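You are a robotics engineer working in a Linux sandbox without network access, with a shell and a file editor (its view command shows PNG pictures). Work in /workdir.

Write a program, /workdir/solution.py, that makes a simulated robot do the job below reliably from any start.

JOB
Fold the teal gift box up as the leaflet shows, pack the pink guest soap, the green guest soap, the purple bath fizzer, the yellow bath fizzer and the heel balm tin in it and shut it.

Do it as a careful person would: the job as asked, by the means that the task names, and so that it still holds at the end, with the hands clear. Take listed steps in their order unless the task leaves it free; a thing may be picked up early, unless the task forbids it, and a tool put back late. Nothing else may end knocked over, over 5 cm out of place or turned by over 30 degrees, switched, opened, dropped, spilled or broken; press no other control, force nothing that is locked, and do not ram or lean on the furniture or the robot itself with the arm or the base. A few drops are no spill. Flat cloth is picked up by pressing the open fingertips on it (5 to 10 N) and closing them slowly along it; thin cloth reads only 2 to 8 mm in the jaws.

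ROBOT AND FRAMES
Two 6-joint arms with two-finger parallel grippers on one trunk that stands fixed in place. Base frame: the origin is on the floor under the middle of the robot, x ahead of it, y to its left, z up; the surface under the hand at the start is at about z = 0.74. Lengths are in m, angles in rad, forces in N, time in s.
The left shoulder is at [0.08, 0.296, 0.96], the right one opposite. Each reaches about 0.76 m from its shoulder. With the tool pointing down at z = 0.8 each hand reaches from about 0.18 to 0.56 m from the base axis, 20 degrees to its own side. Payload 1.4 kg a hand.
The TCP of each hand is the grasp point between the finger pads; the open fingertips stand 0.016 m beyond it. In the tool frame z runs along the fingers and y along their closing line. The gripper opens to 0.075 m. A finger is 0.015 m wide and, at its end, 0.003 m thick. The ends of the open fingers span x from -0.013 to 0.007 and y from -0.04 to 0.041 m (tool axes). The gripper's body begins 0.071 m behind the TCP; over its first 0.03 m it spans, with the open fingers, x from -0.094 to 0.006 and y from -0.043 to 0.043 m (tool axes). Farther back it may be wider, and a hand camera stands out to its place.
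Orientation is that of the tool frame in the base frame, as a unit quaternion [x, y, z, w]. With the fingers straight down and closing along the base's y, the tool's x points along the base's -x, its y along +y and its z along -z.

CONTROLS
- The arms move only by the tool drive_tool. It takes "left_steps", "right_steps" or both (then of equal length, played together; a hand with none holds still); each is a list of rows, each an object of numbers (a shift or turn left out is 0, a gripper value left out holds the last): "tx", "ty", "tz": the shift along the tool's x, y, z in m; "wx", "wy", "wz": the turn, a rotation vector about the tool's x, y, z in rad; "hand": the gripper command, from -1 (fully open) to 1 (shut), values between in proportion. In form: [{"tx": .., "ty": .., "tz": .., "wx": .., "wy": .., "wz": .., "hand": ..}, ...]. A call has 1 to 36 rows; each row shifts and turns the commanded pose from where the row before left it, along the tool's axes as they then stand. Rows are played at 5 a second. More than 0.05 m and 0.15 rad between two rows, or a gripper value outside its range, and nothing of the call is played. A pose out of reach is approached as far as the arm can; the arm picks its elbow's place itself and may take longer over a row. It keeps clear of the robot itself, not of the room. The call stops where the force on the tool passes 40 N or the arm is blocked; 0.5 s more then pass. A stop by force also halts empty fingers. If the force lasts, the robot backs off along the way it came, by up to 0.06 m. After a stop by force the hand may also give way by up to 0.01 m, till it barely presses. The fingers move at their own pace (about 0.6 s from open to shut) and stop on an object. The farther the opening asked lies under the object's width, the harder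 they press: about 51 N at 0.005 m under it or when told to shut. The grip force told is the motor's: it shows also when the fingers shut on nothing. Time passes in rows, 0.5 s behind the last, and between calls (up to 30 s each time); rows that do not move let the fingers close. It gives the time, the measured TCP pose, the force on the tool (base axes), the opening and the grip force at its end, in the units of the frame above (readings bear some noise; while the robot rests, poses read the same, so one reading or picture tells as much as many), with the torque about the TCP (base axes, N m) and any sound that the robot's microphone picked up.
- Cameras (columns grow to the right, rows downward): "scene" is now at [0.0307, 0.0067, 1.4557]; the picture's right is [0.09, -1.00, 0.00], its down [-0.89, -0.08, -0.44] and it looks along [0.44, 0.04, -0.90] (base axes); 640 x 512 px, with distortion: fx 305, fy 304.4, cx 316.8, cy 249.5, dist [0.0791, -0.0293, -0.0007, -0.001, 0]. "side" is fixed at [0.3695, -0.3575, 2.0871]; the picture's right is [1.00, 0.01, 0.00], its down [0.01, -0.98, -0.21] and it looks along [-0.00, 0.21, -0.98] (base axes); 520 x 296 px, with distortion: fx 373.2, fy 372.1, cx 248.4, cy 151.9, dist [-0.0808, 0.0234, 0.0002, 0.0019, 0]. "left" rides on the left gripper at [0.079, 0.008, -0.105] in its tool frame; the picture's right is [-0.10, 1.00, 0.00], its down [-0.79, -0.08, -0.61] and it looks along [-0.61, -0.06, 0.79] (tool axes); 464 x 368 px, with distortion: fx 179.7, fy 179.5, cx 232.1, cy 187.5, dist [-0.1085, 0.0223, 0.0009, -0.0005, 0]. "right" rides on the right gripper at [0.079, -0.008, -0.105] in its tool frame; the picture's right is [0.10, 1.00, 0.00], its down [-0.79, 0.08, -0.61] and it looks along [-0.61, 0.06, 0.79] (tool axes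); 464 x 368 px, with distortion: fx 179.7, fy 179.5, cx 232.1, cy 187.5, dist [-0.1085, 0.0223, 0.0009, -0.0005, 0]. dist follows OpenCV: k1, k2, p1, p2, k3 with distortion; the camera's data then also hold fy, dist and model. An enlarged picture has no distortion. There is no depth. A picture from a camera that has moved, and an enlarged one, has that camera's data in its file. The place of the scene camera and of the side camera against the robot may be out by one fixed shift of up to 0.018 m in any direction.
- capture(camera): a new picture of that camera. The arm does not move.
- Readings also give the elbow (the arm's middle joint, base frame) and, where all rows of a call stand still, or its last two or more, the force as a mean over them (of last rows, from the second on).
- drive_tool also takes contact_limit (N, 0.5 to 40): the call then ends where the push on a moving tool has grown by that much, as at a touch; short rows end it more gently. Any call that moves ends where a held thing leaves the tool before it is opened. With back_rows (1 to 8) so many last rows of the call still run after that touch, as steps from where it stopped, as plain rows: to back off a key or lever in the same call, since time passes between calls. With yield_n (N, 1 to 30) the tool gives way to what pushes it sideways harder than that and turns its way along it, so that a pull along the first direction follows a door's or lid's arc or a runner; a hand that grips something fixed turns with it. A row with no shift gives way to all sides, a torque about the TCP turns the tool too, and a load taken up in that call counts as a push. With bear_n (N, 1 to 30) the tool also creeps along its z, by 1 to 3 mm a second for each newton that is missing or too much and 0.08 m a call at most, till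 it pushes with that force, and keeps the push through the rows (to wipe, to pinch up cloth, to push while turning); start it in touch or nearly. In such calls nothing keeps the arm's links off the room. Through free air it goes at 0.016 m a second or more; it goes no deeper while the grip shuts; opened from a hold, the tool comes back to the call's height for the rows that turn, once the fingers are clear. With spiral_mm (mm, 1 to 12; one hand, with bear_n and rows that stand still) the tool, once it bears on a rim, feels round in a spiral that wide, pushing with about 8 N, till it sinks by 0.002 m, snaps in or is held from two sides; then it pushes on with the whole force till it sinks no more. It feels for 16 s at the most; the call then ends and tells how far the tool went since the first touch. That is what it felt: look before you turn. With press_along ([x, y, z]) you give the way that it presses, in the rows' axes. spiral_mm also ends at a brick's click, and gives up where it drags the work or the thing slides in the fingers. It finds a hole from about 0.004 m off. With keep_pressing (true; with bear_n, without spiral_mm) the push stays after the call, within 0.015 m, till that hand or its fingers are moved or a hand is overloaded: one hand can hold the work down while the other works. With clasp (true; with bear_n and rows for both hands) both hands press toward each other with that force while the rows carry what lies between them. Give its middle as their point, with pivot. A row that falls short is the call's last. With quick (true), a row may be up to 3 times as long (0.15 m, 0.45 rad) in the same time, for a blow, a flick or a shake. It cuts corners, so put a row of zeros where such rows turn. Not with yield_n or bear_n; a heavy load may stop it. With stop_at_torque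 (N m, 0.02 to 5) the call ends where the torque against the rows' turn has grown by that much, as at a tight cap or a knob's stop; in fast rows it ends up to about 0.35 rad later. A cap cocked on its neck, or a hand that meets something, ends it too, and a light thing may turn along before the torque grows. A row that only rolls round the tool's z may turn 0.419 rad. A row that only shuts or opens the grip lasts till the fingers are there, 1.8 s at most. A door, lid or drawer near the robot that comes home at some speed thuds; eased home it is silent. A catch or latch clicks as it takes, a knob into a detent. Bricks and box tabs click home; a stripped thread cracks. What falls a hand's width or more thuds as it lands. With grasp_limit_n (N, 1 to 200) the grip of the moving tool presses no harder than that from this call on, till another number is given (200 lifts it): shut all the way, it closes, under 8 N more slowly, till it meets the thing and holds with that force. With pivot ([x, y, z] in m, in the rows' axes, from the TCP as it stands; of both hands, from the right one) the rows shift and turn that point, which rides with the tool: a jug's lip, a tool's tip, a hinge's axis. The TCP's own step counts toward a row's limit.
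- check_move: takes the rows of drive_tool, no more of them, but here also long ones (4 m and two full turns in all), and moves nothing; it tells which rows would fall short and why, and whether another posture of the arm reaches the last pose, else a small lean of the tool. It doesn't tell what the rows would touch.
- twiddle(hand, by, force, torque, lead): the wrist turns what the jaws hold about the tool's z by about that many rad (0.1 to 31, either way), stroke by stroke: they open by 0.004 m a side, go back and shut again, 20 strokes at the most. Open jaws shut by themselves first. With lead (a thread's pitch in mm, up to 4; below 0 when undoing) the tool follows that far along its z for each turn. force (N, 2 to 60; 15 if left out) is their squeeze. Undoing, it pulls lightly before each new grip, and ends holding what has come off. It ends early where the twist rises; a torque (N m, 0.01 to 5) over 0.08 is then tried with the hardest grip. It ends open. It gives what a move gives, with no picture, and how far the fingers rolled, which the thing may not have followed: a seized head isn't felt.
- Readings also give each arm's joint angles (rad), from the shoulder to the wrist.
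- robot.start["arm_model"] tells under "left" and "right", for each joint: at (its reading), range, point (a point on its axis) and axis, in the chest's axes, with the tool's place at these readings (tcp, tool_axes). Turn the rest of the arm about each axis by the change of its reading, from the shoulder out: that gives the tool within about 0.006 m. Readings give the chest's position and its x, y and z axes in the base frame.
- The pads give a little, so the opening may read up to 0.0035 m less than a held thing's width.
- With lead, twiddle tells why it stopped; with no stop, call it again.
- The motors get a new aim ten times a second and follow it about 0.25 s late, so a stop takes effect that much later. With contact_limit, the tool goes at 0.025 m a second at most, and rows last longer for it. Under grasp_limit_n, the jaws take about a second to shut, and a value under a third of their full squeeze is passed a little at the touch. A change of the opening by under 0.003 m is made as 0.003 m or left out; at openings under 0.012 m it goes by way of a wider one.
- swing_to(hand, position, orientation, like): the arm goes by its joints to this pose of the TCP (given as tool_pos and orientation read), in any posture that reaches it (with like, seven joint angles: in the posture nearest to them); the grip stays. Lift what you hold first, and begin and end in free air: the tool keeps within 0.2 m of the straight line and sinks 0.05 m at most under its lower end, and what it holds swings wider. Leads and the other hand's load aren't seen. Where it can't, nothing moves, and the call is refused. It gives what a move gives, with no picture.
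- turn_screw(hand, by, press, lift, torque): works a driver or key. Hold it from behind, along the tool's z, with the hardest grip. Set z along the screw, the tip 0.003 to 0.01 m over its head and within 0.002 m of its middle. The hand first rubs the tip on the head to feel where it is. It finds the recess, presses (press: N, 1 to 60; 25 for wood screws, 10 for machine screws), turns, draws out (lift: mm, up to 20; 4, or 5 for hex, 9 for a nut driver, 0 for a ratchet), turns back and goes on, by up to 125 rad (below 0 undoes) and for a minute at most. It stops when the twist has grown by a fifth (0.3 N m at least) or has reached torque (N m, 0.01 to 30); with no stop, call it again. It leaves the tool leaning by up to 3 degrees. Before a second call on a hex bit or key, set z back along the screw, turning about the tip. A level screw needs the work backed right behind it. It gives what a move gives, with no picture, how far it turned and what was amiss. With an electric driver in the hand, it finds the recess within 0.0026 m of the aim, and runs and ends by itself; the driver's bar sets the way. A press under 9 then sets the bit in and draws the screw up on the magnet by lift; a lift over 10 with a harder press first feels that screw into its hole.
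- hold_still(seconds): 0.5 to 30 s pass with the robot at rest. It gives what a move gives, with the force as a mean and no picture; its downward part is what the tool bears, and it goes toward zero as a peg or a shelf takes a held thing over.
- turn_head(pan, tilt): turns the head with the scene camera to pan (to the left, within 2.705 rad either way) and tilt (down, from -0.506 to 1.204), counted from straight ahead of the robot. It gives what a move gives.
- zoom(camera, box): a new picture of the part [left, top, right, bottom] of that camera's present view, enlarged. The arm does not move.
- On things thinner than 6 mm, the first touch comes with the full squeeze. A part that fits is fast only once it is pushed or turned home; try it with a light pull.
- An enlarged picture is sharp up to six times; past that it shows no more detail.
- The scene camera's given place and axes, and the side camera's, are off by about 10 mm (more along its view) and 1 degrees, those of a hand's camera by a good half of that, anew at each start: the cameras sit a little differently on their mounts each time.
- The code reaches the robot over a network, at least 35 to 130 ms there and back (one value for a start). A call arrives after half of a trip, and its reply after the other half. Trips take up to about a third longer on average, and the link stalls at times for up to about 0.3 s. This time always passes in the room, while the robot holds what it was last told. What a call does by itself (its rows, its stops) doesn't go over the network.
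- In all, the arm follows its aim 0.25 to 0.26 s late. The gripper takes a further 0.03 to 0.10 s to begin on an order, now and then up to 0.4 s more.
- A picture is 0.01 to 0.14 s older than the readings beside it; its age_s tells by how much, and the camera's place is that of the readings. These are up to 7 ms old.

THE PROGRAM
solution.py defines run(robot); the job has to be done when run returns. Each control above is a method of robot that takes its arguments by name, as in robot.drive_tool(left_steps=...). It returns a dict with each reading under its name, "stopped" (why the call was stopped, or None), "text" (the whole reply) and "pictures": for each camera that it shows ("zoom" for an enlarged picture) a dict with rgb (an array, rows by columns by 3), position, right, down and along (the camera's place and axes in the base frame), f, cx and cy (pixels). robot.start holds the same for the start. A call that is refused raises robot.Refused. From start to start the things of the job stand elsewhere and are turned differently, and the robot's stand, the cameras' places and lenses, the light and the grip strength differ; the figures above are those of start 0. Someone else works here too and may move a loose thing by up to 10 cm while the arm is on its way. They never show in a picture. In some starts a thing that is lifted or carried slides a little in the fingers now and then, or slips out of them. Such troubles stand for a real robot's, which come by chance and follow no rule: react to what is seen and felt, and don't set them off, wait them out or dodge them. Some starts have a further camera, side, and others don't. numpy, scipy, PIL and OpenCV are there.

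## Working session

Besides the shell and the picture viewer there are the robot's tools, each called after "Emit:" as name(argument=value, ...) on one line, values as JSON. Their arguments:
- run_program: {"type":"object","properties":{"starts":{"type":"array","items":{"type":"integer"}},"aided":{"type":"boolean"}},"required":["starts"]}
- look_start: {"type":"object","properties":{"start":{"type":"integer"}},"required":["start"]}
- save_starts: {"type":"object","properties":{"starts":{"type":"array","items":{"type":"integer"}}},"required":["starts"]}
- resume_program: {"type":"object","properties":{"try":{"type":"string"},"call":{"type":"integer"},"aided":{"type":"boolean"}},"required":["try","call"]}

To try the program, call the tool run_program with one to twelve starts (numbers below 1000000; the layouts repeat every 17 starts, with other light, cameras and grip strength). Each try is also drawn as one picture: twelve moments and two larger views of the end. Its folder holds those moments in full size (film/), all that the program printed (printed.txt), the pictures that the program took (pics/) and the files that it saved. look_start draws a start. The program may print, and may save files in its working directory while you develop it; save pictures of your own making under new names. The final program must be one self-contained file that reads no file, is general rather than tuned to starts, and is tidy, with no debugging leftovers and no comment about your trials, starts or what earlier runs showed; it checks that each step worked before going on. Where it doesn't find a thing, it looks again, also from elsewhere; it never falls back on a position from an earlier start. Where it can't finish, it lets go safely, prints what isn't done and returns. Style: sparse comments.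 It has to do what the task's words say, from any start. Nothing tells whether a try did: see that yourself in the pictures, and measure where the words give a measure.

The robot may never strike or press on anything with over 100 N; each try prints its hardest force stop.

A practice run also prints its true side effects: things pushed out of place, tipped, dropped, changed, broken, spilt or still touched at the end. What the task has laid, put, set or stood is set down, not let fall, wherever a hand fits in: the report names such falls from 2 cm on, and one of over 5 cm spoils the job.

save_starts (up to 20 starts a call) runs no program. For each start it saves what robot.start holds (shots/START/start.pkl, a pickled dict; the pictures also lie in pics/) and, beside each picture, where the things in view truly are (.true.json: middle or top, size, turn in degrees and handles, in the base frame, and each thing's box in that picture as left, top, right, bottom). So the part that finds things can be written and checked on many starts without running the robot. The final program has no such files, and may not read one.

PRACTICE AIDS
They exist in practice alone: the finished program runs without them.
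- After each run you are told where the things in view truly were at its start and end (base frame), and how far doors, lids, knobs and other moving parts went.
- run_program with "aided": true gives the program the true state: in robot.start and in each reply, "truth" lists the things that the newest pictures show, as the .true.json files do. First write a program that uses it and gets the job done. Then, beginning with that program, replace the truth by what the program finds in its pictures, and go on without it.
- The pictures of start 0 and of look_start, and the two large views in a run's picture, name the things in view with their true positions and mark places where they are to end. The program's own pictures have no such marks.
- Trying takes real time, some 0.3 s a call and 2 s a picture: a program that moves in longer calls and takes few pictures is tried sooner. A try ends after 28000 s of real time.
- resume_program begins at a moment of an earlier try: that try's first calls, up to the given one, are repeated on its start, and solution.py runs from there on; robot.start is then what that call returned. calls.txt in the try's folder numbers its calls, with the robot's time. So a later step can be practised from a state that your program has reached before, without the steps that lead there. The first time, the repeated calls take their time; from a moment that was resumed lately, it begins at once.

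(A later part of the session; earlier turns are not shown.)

```bash
cd /workdir && cat src/70_bench.py src/90_run.py build.sh dev/shim.py dry.py
```

```text
SIGHTS = {'right': [((370, -250, 130), tool(0, 0, 200)), ((310, -370, 70), tool(0, 25, 250)),
                    ((440, -370, 70), tool(0, 0, 110)), ((420, -180, 70), tool(90, 20, 200)),
                    ((310, -170, 60), tool(0, 30, 270)), ((460, -200, 60), tool(0, 0, 270)),
                    ((380, -70, 70), tool(90, 30, 270)), ((400, -170, 70), tool(180, 10, 150))],
          'left': [((385, -50, 120), tool(-45, 10, 135)), ((310, -50, 70), tool(0, 25, 90)),
                   ((440, -60, 70), tool(-90, 30, 180)), ((370, -140, 70), tool(-60, 35, 200)),
                   ((345, -115, 70), tool(-50, 30, 60)), ((395, 20, 70), tool(0, 0, 150))]}


class Bench:
    """What is known of the table, and the looking that keeps it up to date."""

    def __init__(self, rig):
        self.rig = rig
        self.box, self.angles, self.loose = None, dict.fromkeys(PANELS, 0.0), set()

    def find_box(self):
        """Finds the flat blank and, by its known shape, corrects the scene camera's place and colours."""
        rig = self.rig
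        rig.park(*HANDS)
        for pan, tilt in ((-0.2, 1.05), (-0.5, 0.95), (0.2, 0.95)):
            rig.call('turn_head', pan=pan, tilt=tilt)
            self.box = find_blank(rig.overview())
            if self.box:
                view = rig.zoom(self.corners(), 50)
                teal = np.median(view.rgb[is_teal(view.rgb)], axis=0)
                rig.balance = rig.balance * np.array([0.47, 1, 1]) * teal[1] / teal
                if self.fit(view) and fit_camera(view, self.box) is not None:
                    rig.scene_shift = view.moved
                    return
        raise Stuck('the flat teal box is not in sight')

    def calibrate(self, hand):
        """Learns where the hand truly is from what its camera sees of the flat blank."""
        rig, arm = self.rig, self.rig.arms[hand]
        for _ in range(3):
            box, sightings = self.box, 0
            arm.forget()
            for i, (point, R) in enumerate(SIGHTS[hand]):
                rig.travel(ROOM, hand, At(point, R, 0 if i else 75), 60)
                if i == 0:
                    view = View(rig.call('zoom', camera=hand, box=[140, 115, 324, 235])['pictures']['zoom'])
                    tips = fingertips(view)
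                    if tips is not None:
                        arm.learn_seat(view, tips)
                view = rig.hand_view(hand)
                spread = fit_camera(view, box)
                if spread is not None:
                    arm.learn(arm.camera_basis(view), view.moved, spread + np.diag(np.repeat([0.0007, 0.003], 3)) ** 2)
                    sightings += 1
            rig.park(hand)
            self.look()
            if sightings >= 4 and self.box.apart(box) < 3:
                return
        raise Stuck(f'the {hand} hand cannot get its bearings on the box')

    def corners(self):
        placed = fold(self.angles)
        return self.box.world(np.vstack([corners @ placed[name][0].T + placed[name][1] for name, corners, *_ in FACES]))

    def fit(self, view, ranges=()):
        fit = BoxFit(view, self.box, self.angles, sorted(self.loose))
        fit.refine(16, 3)
        fit.refine(8, 3)
        for blur in (4, 2):
            for span in ranges:
                fit.scan(*span)
            fit.refine(blur)
        if fit.misfit() > 0.02 or max(fit.doubt['x'], fit.doubt['y']) > 0.8 or any(fit.doubt[r[0]] > 3 for r in ranges):
            return False
        self.box, self.angles = fit.state()
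        return True

    def look(self, *ranges, holding=None):
        """Finds the box anew, searching each crease named in ranges between two angles. Where that fails, the
        hands that hold nothing get out of the way for a wider look."""
        self.loose |= {name for name, *_ in ranges}
        if self.fit(self.rig.zoom(self.corners(), 35), ranges):
            return
        self.rig.park(*(hand for hand in HANDS if hand != holding), height=self.clearance())
        around = tuple((name, self.angles[name] - 45, self.angles[name] + 45) for name in PANELS if name in self.loose)
        for margin, spans in ((60, ranges), (150, ranges + around)):
            if self.fit(self.rig.zoom(self.corners(), margin), spans):
                return
        raise Stuck('the box cannot be made out')

    def clearance(self):
        return self.box.local(self.corners())[:, 2].max() + 40


class Job(Bench):
    def get_ready(self):
        self.find_box()
        for hand in HANDS:
            self.calibrate(hand)

    def steps(self):
        return [('find the box', self.get_ready)]
#!/bin/bash
# build.sh final | build.sh [RESUME|-] [LAST] [mainfile]
cd /workdir
if [ "$1" = final ]; then cat src/*.py > solution.py; else
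R=None; [ -n "$1" ] && [ "$1" != - ] && R="'$1'"
(cat src/*.py dev/shim.py; echo "RESUME=$R; LAST=${2:-None}; MAIN=None"; [ -n "$3" ] && cat $3) > solution.py; fi
python -m py_compile solution.py


import pickle, io, sys, time, traceback
np.set_printoptions(suppress=True,linewidth=200,precision=1)
TN={'front wall':'front','right side':'near side','left side':'far side','right front ear':'near front ear','left front ear':'far front ear','right back ear':'near back ear','left back ear':'far back ear','wall top':'top','inner wall':'inner','back wall':'back','lid':'lid','lid flap':'flap','right lid wing':'near wing','left lid wing':'far wing'}
sh=lambda n:''.join(w[0] for w in n.split()) if ' ' in n else n
D=dict(n=0,truth={},told={},tie=None); LOG=[]; JOB=[]; TR=[]
I=lambda v:','.join(f'{e:.0f}' for e in np.array(v)+0.0)
def tr(*a):
    TR.append(' '.join(map(str,a)))
def tbox():
    b=D['truth'].get('')
    return b and Frame(b['centre'][0]*1000,b['centre'][1]*1000,b['yaw']%360-180)
def where():
    f=sys._getframe(1); out=[]
    while f:
        if isinstance(f.f_locals.get('self'),Bench) and not f.f_code.co_name.startswith(('_','<')): out.append(f.f_code.co_name)
        f=f.f_back
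    return out[0] if out else ''
def wrap(cls,name):
    def deco(f):
        old=getattr(cls,name); setattr(cls,name,lambda s,*a,**k:f(old,s,*a,**k))
    return deco
@wrap(Rig,'call')
def _(old,s,control,**kw):
    r=old(s,control,**kw); D['n']+=1
    T={t['name'].replace('teal gift box','').strip():t for t in r.get('truth') or []}; D['truth'].update(T); D['fresh']=set(T)
    j=JOB[0]
    LOG.append(dict(n=D['n'],name=control,kw=kw,r={k:v for k,v in r.items() if k!='pictures' or control in('zoom','capture')},fix=s.scene_shift,bal=s.balance,box=j.box and (*j.box.at[:2],j.box.yaw),ang=dict(j.angles),loose=set(j.loose),pose={h:a.pose for h,a in s.arms.items()},err={h:a.error for h,a in s.arms.items()}))
    new={sh(TN[k]):t['now'] for k,t in sorted(T.items()) if k in TN and abs(t['now']-D['told'].get(sh(TN[k]),0))>1.5}; D['told'].update(new)
    txt=' '.join(f'{k}={v:.0f}' for k,v in new.items())
    if '' in T:
        b=tbox(); t=f"[{I([*b.at[:2],b.yaw])} t{T['']['tilt']}]"
        if t!=D.get('tb'): D['tb']=t; txt=t+' '+txt
    ex=' | '.join(l for l in r['text'].split('\n') if not l.startswith(('t:','left_','right_','chest','head pan','left joints allow','right joints allow')))[:170] if control in('drive_tool','hold_still') else ''
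    F=j.box or ROOM
    hs=' '.join(f"{h[0]} {I(F.local(a.tip))} e={I(F.R.T@(a.tip-s.goals[h].point)*1000)} F={I(F.R.T@a.force)} w={a.width*1000:.1f}/{s.reply[h+'_grasp_force']:.0f}" for h,a in s.arms.items() if h+'_steps' in kw or kw.get('hand')==h)
    tr(f"#{D['n']} {where()} {'' if control=='drive_tool' else control}",hs,txt,ex)
    return r
@wrap(Rig,'plan')
def _(old,s,hand,frame,way,*a):
    rows=old(s,hand,frame,way,*a)
    if CHECK: CHECK(s,hand,rows)
    return rows
CHECK=None
@wrap(BoxFit,'misfit')
def _(old,s):
    m=old(s); G,A=s.state(); T={TN[k]:t['now'] for k,t in D['truth'].items() if k in TN}; b=tbox(); e=''
    if b and '' in D['fresh']:
        if D['tie'] is None: D['tie']=(G.at,b.at,b.yaw-G.yaw)
        g0,b0,dy=D['tie']; e='err'+str(np.r_[(about(EZ,dy)@(G.at-g0)+b0-b.at)[:2],G.yaw+dy-b.yaw])
    tr(f"   fit {I([*G.at[:2],G.yaw])} moved{s.x[:3]} {e} mis={m:.3f} d={max(s.doubt['x'],s.doubt['y']):.1f}",' '.join(f"{sh(k)}{A[k]:.0f}"+(f"/{T[k]:.0f}" if k in T and abs(T[k]-A[k])>2.5 else '')+('?' if s.doubt[k]>3 else '') for k in s.loose))
    return m
@wrap(Arm,'learn')
def _(old,s,A,y,cov):
    k=np.repeat([1000,57.3],3) if len(y)==6 else 1; pre=y-A@s.error; old(s,A,y,cov); tr('   learn',pre*k,(y-A@s.error)*k)
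class P(pickle.Pickler):
    def persistent_id(s,o):
        if isinstance(o,type) and globals().get(o.__name__) is o and o.__module__==Rig.__module__: return o.__name__
        if o is JOB[0].rig.robot: return 'ROBOT'
class U(pickle.Unpickler):
    def persistent_load(s,n): return globals()[n]
def mark(name):
    j=JOB[0]; j.rig.wait(0.5); P(open(f'mark_{D["n"]}.pkl','wb')).dump((j,D,name)); tr('MARK',name,D['n'],'t',j.rig.reply['t'])
    print(f"[{name}@{D['n']} t{j.rig.reply['t']:.0f}]",end=' ')
def run(robot):
    global ROBOT
    ROBOT=robot; first=0
    if RESUME:
        j,d,first=U(open(f'/workdir/runs/{RESUME}.pkl','rb')).load(); D.update(d)
    else: j=Job(Rig(robot))
    JOB.append(j)
    try:
        if MAIN: MAIN(j)
        else:
            for k,(name,step) in list(enumerate(j.steps()))[first:LAST]:
                step(); mark(k+1)
    except (Snag,Stuck) as e:
        print('GAVE UP',D['n'],repr(e)); tr(traceback.format_exc()[-900:])
    except Exception: print(traceback.format_exc()[-1500:])
    finally:
        pickle.dump(LOG,open('log.pkl','wb')); open('trace.txt','w').write('\n'.join(TR)+'\n')
"""dry.py START : runs solution.py on a fake robot, reporting reach and guard problems"""
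import runpy,pickle,numpy as np,sys,os
os.chdir('/tmp')
G=runpy.run_path('/workdir/solution.py')['run'].__globals__
exec(open('/workdir/dev/hull.py').read(),G)
globals().update({k:v for k,v in G.items() if not k.startswith('__')})
class Fake:
    Refused=KeyError
    def __init__(s,k=0): s.start=pickle.load(open(f'/workdir/shots/{k}/start.pkl','rb'))
def call(s,control,**kw):
    D['n']+=1; D['rows']=D.get('rows',0)+max([len(v)+3 for k,v in kw.items() if k.endswith('_steps')]+[5*kw.get('seconds',0)])
    for a in s.arms.values(): a.read=a.aim; a.width=0.003; a.q=a.inverse(*a.aim,a.q)[0]
    return dict(text='',stopped=None,t=0)
Rig.call=call; Rig.settle=lambda s,h:None
Rig.servo=lambda s,f,h,way,most=0,extra=0,**k:s.go(f,**{h:way},**k) or np.zeros(3)
BAD={}
old=Arm.aim_for
def aim_for(s,*a):
    r=old(s,*a); k=(where(),s.name[0],'miss'); BAD[k]=max(BAD.get(k,0),r[2]*1000); return r
Arm.aim_for=aim_for
def check(s,h,rows):
    a=s.arms[h]; o=s.arms['left' if h=='right' else 'right']; q=a.q; oh=o.hull(o.inverse(*o.aim,o.q)[0])
    for aim,_ in rows:
        q,m=a.inverse(*aim,q); hl=a.hull(q)
        for n,v in(('miss',m*1000),('trunk',8-1000*gap_to_trunk(hl)),('arms',8-1000*gap_between(hl,oh))):
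            k=(where(),h[0],n); BAD[k]=max(BAD.get(k,0),v)
G['CHECK']=check
def fresh(box=None):
    j=Job(Rig(Fake())); JOB[:]=[j]; j.box=box; j.rig.park(*HANDS); BAD.clear(); return j
def report(): return ' '.join(f'{k[0]}.{k[1]}.{k[2]}={v:.0f}' for k,v in BAD.items() if v>1)
```

```bash
cd /workdir && cat dev/ops.py
```

```text
class Crease:
    def __init__(s,x,nm,org,az,L,xaz,h='right',most=52,back=-10):
        s.x,s.nm,s.az,s.L,s.xaz,s.h,s.most,s.back=x,nm,az,L,xaz,h,most,back
        s.o=np.array([*org,1.5]); s.e=np.array([np.cos(D2(az)),np.sin(D2(az)),0]); s.out=[]
    def dir(s,t): return s.e*np.cos(D2(t))+np.array([0,0,np.sin(D2(t))])
    def at(s,phi,w,grip,N,a,up=0,mid=0,F=0):
        R=tool(s.az,phi,s.xaz); d=w*s.dir(phi)
        return (s.o-a*s.e+[0,0,2.5+2.5*np.sin(D2(max(phi,0)))]+d/2-up*R[:,2],R,grip,[0,0,-N]-F*s.e,-np.sign(R[:,1]@d)*w/2*(1-mid))
    def face(s,t,r,grip,N=0):
        return (s.o+r*s.dir(t),tool(s.az,t-90,s.xaz),grip,[0,0,-N])
    def go(s,way,note=None,**k):
        s.x.go(**{s.h:way},**k)
        if note: s.out.append(f"{note}{s.x.th(s.nm):.0f}/{s.x.arm[s.h].width*1000:.1f}/{s.x.r[s.h+'_grasp_force']:.0f}")
    def lift(s,N=20,a=1,lim=18,extra=0):
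        x=s.x; x.sync(); w=s.L+a+5; W=w+extra; at=s.at; top=s.most
        s.go([at(-4,W,W,0,a-extra/2,80),at(-4,W,W,0,a-extra/2,30),at(-4,w,w,0,a,12)],w=0.145,opts=dict(grasp_limit_n=200))
        s.go([at(-4,w,w,0,a)]+[at(-4,w,w,N,a,mid=0.7)]*2,v=5)
        s.go([at(-4,w-7,0,N,a-2,mid=0.7)]*4+[at(-3,w-8,0,N,a-3,mid=0.3,F=4)]*1,opts=dict(grasp_limit_n=lim),note='|')
        s.go([at(p,w-9,0,N,-3,F=4) for p in [*np.linspace(0,18,7),*np.linspace(23,top,6)]+[top]*6],note='>')
        s.go([at(top-22,w-9,None,N,-3),at(top-27,w-9,w,N/2,-3),at(top-30,w-9,w,0,-3,5),at(0,w,w,0,0,15)],w=0.145,note='=')
    def wedge(s,N=18,a=6,lim=10):
        x=s.x; x.sync(); t0=x.th(s.nm); w=s.L*np.cos(D2(t0))+a+8; at=s.at
        if s.nm=='front': s.most=min(55,88-t0)
        s.go([at(-3,w,w,0,a,12),at(-3,w,w,0,a,4),at(-3,w,w,3,a),at(-3,w,w,4,a)],v=10)
        s.go([at(-3,w-14,0,4,-1)]*8,opts=dict(grasp_limit_n=lim),note='|')
        u=min(x.arm[s.h].width*1000,w); u=u if u>10 else w-16
        s.go([at(-3,u,0,N*0.6,-2)]+[at(p,u,0,N,0) for p in [*np.linspace(5,s.most,9)]+[s.most]*8],note='>')
        s.go([at(s.most-20,u,None,N,0),at(s.most-25,u,w,N/2,0),at(s.most-30,u,w,0,0,5),at(0,u,w,0,0,15)],w=0.145)
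    def over(s,gap=12,hold=0,deep=15,tt=135,flat=False):
        x=s.x; x.sync(); t0=x.th(s.nm); R=tool(s.az,s.back,s.xaz); r=s.L-deep
        d=D2(t0-s.back); w=deep*np.cos(d)+3
        P=s.o+r*s.dir(t0)+(w/2-1.5)*s.dir(s.back)
        s.go([(P-R[:,2]*20,R,w+16),(P,R,w+16),(P,R,w+16)],v=10)
        s.go([(P,R,0)]+[s.face(90+s.back,r,0)]*5,v=6,opts=dict(grasp_limit_n=22),note='|f')
        s.go([s.face(t,r,0,np.interp(t,[90,125],[1,9])) for t in np.linspace(90,tt,7)]+[s.face(tt,r,0,9)],w=0.145,note='>')
        R=tool(s.az,tt-90,s.xaz); low=s.dir(tt+90)
        def pry(t,N): return (s.o+r*s.dir(t)+deep*np.sin(D2(t-tt))/2*low,R,0,[0,0,-N])
        s.go([pry(t,N) for t,N in np.linspace([tt+4,12],[163,21],4)]+[pry(163,21)]*2,note='v')
        if hold: x.call('hold_still',seconds=hold)
        s.go([pry(150,8),pry(tt,3)]+[s.face(t,r,0) for t in np.linspace(127,98,5)]+[s.face(98,r,30)]*3+[s.face(98,r+40,30)],w=0.145,note='=')
    def flatten(s,N=22,hold=4):
        x=s.x; x.sync(); a=s.L+4; at=s.at
        s.go([at(0,75,75,0,25,70),at(0,75,75,0,25,12),at(8,75,75,0,a,8)],w=0.145,opts=dict(grasp_limit_n=200)); settle(x,'right')
        s.go([at(8,75,75,0,a),at(8,75,75,N,a)],v=5)
        x.smooth=True
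        for p,w,m in((28,60,0.1),(35,45,0.3),(33,32,0.6),(25,22,0.8),(12,17,0.8),(4,17,0.8)): s.go([at(p,w,w,N,a,mid=m)],v=3,w=0.08,note=',')
        x.call('hold_still',seconds=hold)
        s.go([at(20,30,30,N*0.7,a,mid=0.6),at(25,50,50,N/2,a,mid=0.3),at(15,72,72,0,a)],v=5,note='=')
        x.smooth=False
        s.go([at(15,72,72,0,a,80)])
    def fold(s,hold=4,gap=12,tt=135,**k):
        s.x.look(s.o,0.3)
        for _ in range(3):
            s.lift(**k)
            if s.x.th(s.nm)>8: break
        for _ in range(3):
            s.wedge()
            if s.x.th(s.nm)-s.back>47: break
        s.over(gap,hold,tt=tt)
        print(s.x.n,s.nm,*s.out)
def ear(x,sx,sy,top=150,hold=5,N=9):
    x.look([sx*90,sy*80,20],0.3)
    spin=sx*sy; r=42 if sx>0 else 32; L=rot([0,sx,0],D2(4))
    def at(e,grip,z=35,N=0,te=None):
        c,s=np.cos(D2(e)),np.sin(D2(e))
        return ([sx*91.5,sy*78.4,1.5]+L@[-sx*r*s,sy*r*c,z],L@tool(0,0,180-spin*90+spin*(e if te is None else te))@rot([0,1,0],D2(-np.interp(z,[40,85],[22,8])*(sx>0))),grip,[0,0,-N])
    x.go(right=[(x.B(x.goal['right'][0])*[1,1,0]+[0,0,85],tool(0,0,180),30),at(0,30,85,te=12)],w=0.145)
    x.go(right=[at(0,30,te=12)]+[at(6,0,te=12)]*4+[at(12,0)]*2,opts=dict(grasp_limit_n=45))
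    x.go(right=[at(e,0,35,np.interp(e,[12,30],[2,N])) for e in np.linspace(18,top,18)],w=0.145,tag='ear')
    if hold: x.call('hold_still',seconds=hold)
    x.go(right=[at(e,0,35,np.interp(e,[85,130],[0,N])) for e in np.linspace(top,88,9)]+[at(88,30)]*3+[at(88,30,85)],w=0.145)
def shift(x,P,R,to,yaw,N=8):
    x.go(right=[(np.add(P,[0,0,75]),R,60),(np.add(P,[0,0,8]),R,60)])
    x.go(right=[(P,R,60),(P,R,60,[0,0,-N])],v=5)
    x.bp=np.array([*to,TABLE]); x.bR=rot([0,0,1],D2(yaw))
    x.go(right=[(P,R,60,[0,0,-N])]*2+[(P,R,60,[0,0,-N*k]) for k in(0.75,0.5,0.25,0)],v=8,w=0.04)
    x.go(right=[(np.add(P,[0,0,75]),R,60)],tag='shifted'); x.sync()

def press(x,h,P,R,N=12,w=60):
    P=np.array([*P,4.0])
    x.go(**{h:[(P+[0,0,80],R,w),(P+[0,0,10],R,w)]},w=0.145)
    x.go(**{h:[(P,R,w),(P,R,w,[0,0,-N])]},v=5)
    x.held=(h,x.W(P),x.bR@R,w)
def unpress(x):
    h,P,R,w=x.held
    x.go(world=True,**{h:[(P,R,w,[0,0,0]),(P+[0,0,0.01],R),(P+[0,0,0.09],R)]})
def yz(t): return np.array([0,np.cos(D2(t)),np.sin(D2(t))])
def front_over(x):
    c=Crease(x,'inner',(-10,137),90,50.7,180,back=-3); c.o[2]=4; x.look(c.o,0.3); r=28
    t0=x.th('inner')+x.th('top'); R=tool(90,-3,180); w=24*np.cos(D2(t0))+3
    P=c.o+[0,2,-2]+(r-6)*c.dir(t0)+(w/2+1)*c.dir(0)
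    c.go([(P+[0,0,70],R,w+20),(P+[0,0,12],R,w+20),(P,R,w+20),(P,R,w+20)],v=20,w=0.145)
    c.go([(P,R,0)]+[c.face(87,r-6,0,2)]*7,v=6,opts=dict(grasp_limit_n=20),tag='pinch')
    c.go([c.face(t,r-4,0,6) for t in [*np.linspace(90,138,8)]+[138]*18],w=0.145,tag='over')
    o=c.o.copy()
    def up(f,t,g,N,rr=r-4):
        c.o=o+54*(yz(f)-yz(0)); return c.face(t,rr,g,N)
    c.go([up(f,138,0,2) for f in [*np.linspace(0,32,6)]+[32]*15],tag='up')
    c.go([up(f,t,0,1) for f,t in np.linspace([32,138],[16,95],7)]+[up(16,95,30,0)]*3+[up(16,95,30,0,80)],tag='rel')
def servo(x,h,way,cap=14,gain=0.8,bias=np.zeros(3),**k):
    a=x.arm[h]
    for P,R,g,F,off in way:
        T=F+bias; T*=min(1,cap/max(np.linalg.norm(T),1e-9)); bias=T-F
        x.go(**{h:[(P,R,g,T,off)]},**k)
        pt=TIP+[0,off/1000,0]; p,Q=a.pose; e=x.W(P)+x.bR@R@[0,off/1000,0]-p-Q@pt
        at,S,O,A=a.forward(a.q); J=np.cross(A,at+S@pt-O).T
        bias=bias+gain*x.bR.T@np.linalg.solve(J*(1/a.STIFFNESS+a.FLEX)@J.T,e)
        print(x.n,'A',x.B(p+Q@pt).round(),'e',(x.bR.T@e*-1000).round(),'F',T.round(1),x.ang())
    return bias
def roll_over(x,X0=-10,pitch=25,r=35,first=True):
    T=lambda lean:rot([1,0,0],-D2(lean))@tool(0,np.interp(lean,[30,55],[pitch,8]),180)
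    def Af(f,t,i,lean,w,F=(0,0),n=2.5,r=r,g=None):
        P=np.array([X0,81.6,1.5])+50.8*yz(f)+7*yz(f+t)+r*yz(f+t+i)+n*yz(f+t+i-90)
        return (P+w/2*yz(-lean),T(lean),w if g is None else g,np.array([0,*F],float),-w/2)
    def pin(f,sg,g,F=0,r=26): return (np.array([X0,81.6,1.5])+57.8*yz(f)+r*yz(sg),T(90-sg),g,F*yz(f+90))
    def low(Y,z): return (np.array([X0,Y,z])+14*yz(130),T(50),28)
    def deep(f,sg,g,F=0,r=-1): return (np.array([X0,81.6,1.5])+50.8*yz(f)+r*yz(sg),rot([1,0,0],D2(sg-90))@tool(0,np.interp(sg,[45,60,105],[12,20,38]),180),g,F*yz(f-90))
    if first:
        x.look([0,100,20],0.35)
        press(x,'right',(0,-45),tool(90,25,180),24,0); x.sync()
        x.go(left=[low(205,70),low(200,12),low(178,7),low(168,10)]+[pin(0,40,0)]*6,w=0.145,opts=dict(grasp_limit_n=35),tag='pinch')
        x.go(left=[pin(f,sg,0,F) for f,sg,F in((5,42,3),(15,48,4),(55,66,4),(55,66,4),(55,66,4),(28,50,0))],v=8,tag='up')
        x.go(left=[pin(26,48,20)]*3+[deep(25,48,20,r=15),deep(25,48,20),deep(25,48,20)]+[deep(25,48,0)]*6,v=10,tag='deep')
        x.go(left=[deep(f,sg,0,F) for f,sg,F in((20,70,4),(14,92,6),(8,112,8),(8,112,8))],v=5,tag='top')
        x.call('hold_still',seconds=3)
        x.go(left=[deep(f,sg,0,F) for f,sg,F in((30,114,2),(60,116,-1),(60,116,-1))],v=8,tag='front')
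        x.call('hold_still',seconds=3)
        x.go(left=[deep(42,100,0)]+[deep(42,100,30)]*3+[deep(42,100,30,r=75)],tag='rel')
        x.mark('topped')
    f0=x.th('front')
    def Bf(f,r,lean,w,F=(0,0),n=1.5,g=None): return (np.array([X0,81.6,1.5])+r*yz(f)+n*yz(f-90)-w/2*yz(-lean),T(lean),w if g is None else g,np.array([0,*F],float),0)
    x.go(left=[Bf(70,125,25,75),Bf(f0+10,85,45,75),Bf(f0,62,52,75,n=10),Bf(f0,40,52,75,n=10)],w=0.145,opts=dict(grasp_limit_n=200),tag='under')
    x.smooth=True
    way=[Bf(55,40,50,75,(-2,1)),Bf(72,40,48,75,(-4,1)),Bf(85,39,45,75,(-5,0)),Bf(90,38,43,52,(-5,0)),Bf(90,38,34,44,(-4,-2)),Bf(90,37,20,42,(-3,-5)),Bf(90,35,10,40,(-2,-7),2.5),Bf(90,30,4,36,(0,-8),3),Bf(90,24,3,28,(0,-8),3)]
    b=servo(x,'left',way,v=6,w=0.08,cap=15)
    x.smooth=False
    x.call('zoom',camera='left',box=[110,90,354,284]); x.mark('half')
    x.go(left=[Af(90,88,70,4,22,(0,-7),1.5,g=0,r=31)]+[Af(90,90,90,0,10,(0,-6),1.5,g=0,r=30)]*6,v=3,opts=dict(grasp_limit_n=20),tag='squeeze')
    x.call('zoom',camera='left',box=[110,90,354,284]); x.mark('sq')
    x.go(left=[Af(90,90,90,0,24,n=8,r=30)]*4,tag='open')
def carry(x,to,yaw,sx=1,h='right',Y=-30):
    x.look([sx*90,0,20],0.3); c=Crease(x,'sideF',(sx*91.5,Y),90-90*sx,51.4,270)
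    c.go([c.face(85,90,30),c.face(85,25,30)]+[c.face(85,25,0)]*6,w=0.145,opts=dict(grasp_limit_n=20))
    x.bp=np.array([*to,TABLE]); x.bR=rot([0,0,1],D2(yaw))
    c.go([c.face(85,25,0)]*2+[c.face(85,25,30)]*3+[c.face(85,90,30)],v=12,w=0.06,tag='carried')

def lidpt(b,l,X,s,d):
    e=lambda t:np.array([0,-np.cos(D2(t)),np.sin(D2(t))])
    return np.array([X,-81.6,1.5])+50.9*e(b)+s*e(b+l)+d*e(b+l+90)
def raise_lid(x):
    x.look([0,-80,40],0.5); R=rot([1,0,0],D2(1))@tool(0,35,180); X=-30
    x.go(left=[([X,80,120],R,30),([X,79,70],R,30),([X,78,32],R,30)]+[([X,78,32],R,0)]*6+[([X,78,32],R,0,[0,0,-8])],v=25,w=0.145,opts=dict(grasp_limit_n=45),tag='hold')
    a0=x.th('flap')
    def pin(b,l,a,g,r=27,F=0): return (flappt(b,l,a,-25,r),tool(90,90-b-l-a,180),g,F*(lidpt(b,l,0,0,1)-lidpt(b,l,0,0,0)))
    x.go(right=[pin(0,0,75,30,100),pin(0,0,a0,30,60),pin(0,0,a0,30)]+[pin(0,0,a0,0)]*6,w=0.145,opts=dict(grasp_limit_n=20),tag='flap')
    x.go(right=[pin(20,5,a0,0,F=1.5),pin(40,8,a0-5,0,F=1.5),pin(62,8,a0-15,0,F=1.5)],v=12,tag='lift')
    x.call('hold_still',seconds=3); x.zoom(x.W([0,-80,80]),0.5)
    x.go(right=[pin(45,3,a0-5,0),pin(27,0,a0,0)]+[pin(27,0,a0,30)]*3+[pin(27,0,a0,30,70)],v=12,tag='free')
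def flappt(b,l,a,X,r,n=0):
    return lidpt(b,l,X,153+r*np.cos(D2(a))+n*np.sin(D2(a)),r*np.sin(D2(a))-n*np.cos(D2(a)))
def sweep(x):
    x.look([0,-80,80],0.4); R=tool(90,38,180); b0=22; X=-30
    def tip(b,l,s=132,d=-4,F=0,G=0): return (lidpt(b,l,0,s,d),R,0,lidpt(b,l,0,-G,F)-lidpt(b,l,0,0,0))
    x.go(right=[([-20,-310,150],tool(90,10,180),0),([-10,-320,70],tool(90,30,180),0),tip(b0,0,135,-35)],w=0.145,opts=dict(grasp_limit_n=200))
    x.go(right=[tip(b0+14,2,132,-12,F=0.5),tip(54,4,132,F=1),tip(70,6,132,F=1.5),tip(88,9,130,F=2),tip(90,14,130,F=2.3)],v=10,tag='up')
    x.call('hold_still',seconds=4)
    x.go(right=[tip(70,3,135),tip(45,0,138)],v=15,tag='ease')
    L=lambda l:rot([1,0,0],-D2(l))@tool(0,35,180); S=tool(-90,60,180)
    x.go(left=[([X,78,32],L(0),22)]*3+[([X,80,70],L(0),22),([-10,120,70],S,0),([-10,100,44],S,0),([-10,85,44],S,0)],w=0.145,tag='stop')
    for b,l,s,F in((70,3,136,1),(88,6,132,1.8),(90,20,126,2.3),(90,35,118,2.3),(90,55,108,2.3)):
        x.go(right=[tip(b,l,s,F=F,G=0.4*F)],v=10,tag=f'{b+l}')
def tuck(x):
    x.look([0,20,70],0.33); a0=60; X=-10
    def L(P,F=(0,0),lean=23,w=49,k=1,off=None):
        R=rot([1,0,0],-D2(lean))@tool(0,20,180)
        return (np.array(P)-k*w/2*R[:,1],R,w,np.array([0,*F],float),k*w/2 if off is None else off)
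    def F(l,a,n=2.5,r=28): return flappt(90,l,a,X,r,n)
    def B(Y,z,F=0): return ([0,Y,z],tool(90,38,180),0,[0,F,0])
    x.go(left=[([X,125,55],tool(-90,60,180),0),L([X,135,135],lean=40),L(F(55,a0,20),lean=40),L(F(55,a0,10),lean=40)],w=0.145); settle(x,'left')
    x.go(left=[L(F(56,a0+10),(-0.7,-1.5),40)]*2,v=5,tag='catch')
    x.go(right=[B(-40,120),B(-105,70),B(-100,42),B(-85,42),B(-85,42,0.5)],v=15,tag='behind')
    def anchor():
        x.bp=x.bp+x.bR[:,1]*(x.B(x.arm['right'].tip)[1]+84.5)/1000
    x.go(left=[L(F(60,88),(-2.5,-1),28)]*2,right=[B(-85,42,1.5)]*2,v=5,tag='88'); anchor()
    x.go(left=[L(F(64,104),(-3.5,-1))]*2,right=[B(-85,42,2.5)]*2,v=5,tag='104'); anchor()
    b=servo(x,'left',[L(F(66,104),(-3.5,-1.5)),L(F(69,104),(-3.5,-1.5))],v=4); anchor()
    x.zoom(x.W([0,40,60]),0.3)
    b=servo(x,'left',[L([X,68,65],(-3.5,-2)),L([X,68,55],(-3.5,-2))],v=4,bias=b)
    x.smooth=True
    x.go(left=[L([X,24,72],(0,-3),12,72,-1)]*2,right=[B(-86,42)]*2,v=4,w=0.05,tag='out')
    x.smooth=False
    x.go(left=[L([X,26,53],(0,-4),12,72,-1)]+[L([X,26,53],(0,-9),12,72,-1)]*3,v=4,tag='shut')
    x.zoom(x.W([0,0,50]),0.3)
    x.call('hold_still',seconds=4); x.angles()
    x.go(left=[L([X,26,60],(0,0),12,72,-1),L([X,40,100],(0,0),12,72,-1),L([X,200,120],(0,0),12,72,-1)],right=[B(-100,44),B(-200,100)],v=10,tag='off')
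    x.zoom(x.W([0,0,50]),0.3)
    for _ in range(3): print(x.th('lid'),x.th('flap'),x.th('back')); x.call('hold_still',seconds=10)
def pack(x):
    x.look([0,150,0],0.6)
    for nm,P in(('heel balm tin',(50,-30)),('purple bath fizzer',(0,-30)),('yellow bath fizzer',(-50,-30)),('green guest soap',(36,27)),('pink guest soap',(-36,27))):
        t=x.truth[nm]; c=np.array(t['centre']); w=t['size'][0]*1000; az=t['yaw']+90
        pt=20 if P[0]>10 else 10; R=tool(az,pt,az+180); up=lambda z:[c[0],c[1],0.744+z/1000]
        x.go(world=True,left=[(up(110),R,w+20),(up(30),R,w+20),(up(12),R,w+20),(up(5),R,w+20)]+[(up(5),R,0)]*7,w=0.145,opts=dict(grasp_limit_n=12),tag='grip')
        x.go(world=True,left=[(up(30),R,0),(up(95),R,0)])
        az=-30*(P[1]<0); R=tool(az,pt+5*(P[1]<0),az+180)
        x.go(left=[([*P,z],R,0) for z in(80,30,18,12,9,8,8)]+[([*P,8],R,w+8)]*3+[([*P,75],R,w+8)],tag='put')
    x.go(left=[([-40,250,120],R,30)]); x.look([0,0,0],0.3)

def settle(x,h,n=2):
    a=x.arm[h]; q0=a.inverse(*a.aim,a.q)[0]; aim=a.aim
    for _ in range(n):
        e=q0-a.inverse(*a.read,a.q)[0]; err=(a.tip-x.goal[h][0])*1000; print('  settle',(e*1000).round(),err.round(1))
        if np.linalg.norm(err)<1.5: return
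        p,R=a.forward(q0+e)[:2]; rows=[]
        for to in((p,R),(p,R),(p,R),(p,R),aim):
            d=np.r_[a.aim[1].T@(to[0]-a.aim[0]),rotvec(a.aim[1].T@to[1])]; a.aim=to
            rows.append(dict(zip(('tx','ty','tz','wx','wy','wz'),map(float,d))))
        x.call('drive_tool',**{h+'_steps':rows})
    print('  ->',((a.tip-x.goal[h][0])*1000).round(1))
def nudge(x,sx):
    R=tool(0,0,180+40*(sx>0))
< truncated lines 222-239 >
```

```bash
cd /workdir && tail -n 8 dev/ops.py && grep -n "def go" -A32 dev/exp_lib.py | head -70; cat dev/e.py | head -30; cat dev/m1.py
```

```text
        x.call('drive_tool',**{h+'_steps':rows})
    print('  ->',((a.tip-x.goal[h][0])*1000).round(1))
def nudge(x,sx):
    R=tool(0,0,180+40*(sx>0))
    x.go(right=[([sx*45,-110,90],R,0),([sx*45,-110,35],R,0),([sx*45,-69,35],R,0),([sx*45,-69,35],R,0),([sx*45,-69,35],R,0),([sx*45,-110,35],R,0),([sx*45,-110,90],R,0)],v=15,tag='nudge')

def resync(x,h):
    a=x.arm[h]; x.call('swing_to',hand=h,position=list(a.aim[0]),orientation=list(Rot.from_matrix(a.aim[1]).as_quat())); x.show(h,'resync')
58:    def go(s,v=30,w=0.12,tag=None,opts={},world=False,**ways):
59-        if not world: ways={h:[(s.W(P),s.bR@Q,*g) for P,Q,*g in way] for h,way in ways.items()}
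60-        else: ways={h:[(np.array(P,float),Q,*g) for P,Q,*g in way] for h,way in ways.items()}
61-        aims={h:s.rows(h,way,v/1000,w) for h,way in ways.items()}
62-        n=max(map(len,aims.values())); k=0
63-        for h in aims: aims[h]+=aims[h][-1:]*(n-len(aims[h]))
64-        while k<n:
65-            rows={h:[] for h in aims}; idx=[]
66-            while k<n and len(idx)<36:
67-                d={h:np.r_[s.arm[h].aim[1].T@(aims[h][k][0][0]-s.arm[h].aim[0]),rotvec(s.arm[h].aim[1].T@aims[h][k][0][1])] for h in aims}
68-                part=min(1,1/max(1e-9,*(max(np.linalg.norm(e[:3])/0.048,np.linalg.norm(e[3:])/0.148) for e in d.values())))
69-                for h,e in d.items():
70-                    a=s.arm[h]; e=e*part; row=dict(zip(('tx','ty','tz','wx','wy','wz'),map(float,e)))
71-                    if aims[h][k][1] is not None: row['hand']=float(np.clip(1-2*aims[h][k][1]/75,-1,1))
72-                    rows[h].append(row); a.aim=a.aim[0]+a.aim[1]@e[:3],a.aim[1]@turn(e[3:])
73-                k+=part==1; idx.append(k)
74-            r=s.call('drive_tool',**{h+'_steps':rows[h] for h in rows},**opts)
75-            if r['stopped']:
76-                for h in HANDS:
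77-                    if h not in aims: aims[h]=[(s.arm[h].aim,None)]*n
78-                    s.arm[h].aim=s.arm[h].read
79-                if 'left the tool' in r['stopped']:
80-                    k=idx[int(re.search(r'in row (\d+)',r['text'])[1])-1]; print('  (left tool)',k,n); continue
81-            if r['stopped'] or 'hand out of reach' in r['text']:
82-                for h in rows:
83-                    s.show(h,tag); a=s.arm[h]; a.aim=a.read; a.push=np.zeros(3); s.goal[h]=(a.tip,a.pose[1])
84-                if s.strict: raise SystemExit
85-                return r
86-        for h in aims:
87-            if tag is not None or s.extra(r): s.show(h,tag)
88-        return r
89-    strict=True; smooth=False
90-    def sync(s):
RESUME='082_start0/mark_half.pkl'
DRY=dict(flap=60,wingF=76,lid=55)
def main(x):
    L=pickle.load(open('/workdir/runs/083_start0/log.pkl','rb'))[-1]
    x.n=L['n']
    for h,a in x.arm.items():
        a.update(L['r']); a.aim=L['aim'][h]; a.strain=np.zeros(6); a.push=np.zeros(3); a.off=0; x.goal[h]=(a.tip,a.pose[1])
    x.look([0,0,50],0.3)
    R=tool(90,15,180)
    x.go(right=[([0,40,110],R,0),([0,40,85],R,0)])
    for z,F in((70,1),(62,2),(54,3),(54,6),(54,10),(54,15)):
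        x.go(right=[([0,45,z],R,0,[0,0,-F])]*2,v=4,tag=f'{F}')
    x.zoom(x.W([0,0,50]),0.3); print(x.th('lid'),x.th('flap'),x.th('back'))
    x.call('hold_still',seconds=4)
    x.go(right=[([0,45,54],R,0),([0,45,70],R,0),([0,-200,120],R,0)],v=10,tag='off')
    for _ in range(3): x.zoom(x.W([0,0,50]),0.3); print(x.th('lid'),x.th('flap'),x.th('back')); x.call('hold_still',seconds=10)
def MAIN(j):
    j.get_ready(); j.rig.overview(); j.rig.zoom(ROOM.world([[280,-50,0],[620,320,0],[280,320,0],[620,-50,0]]),30); mark(1)
```

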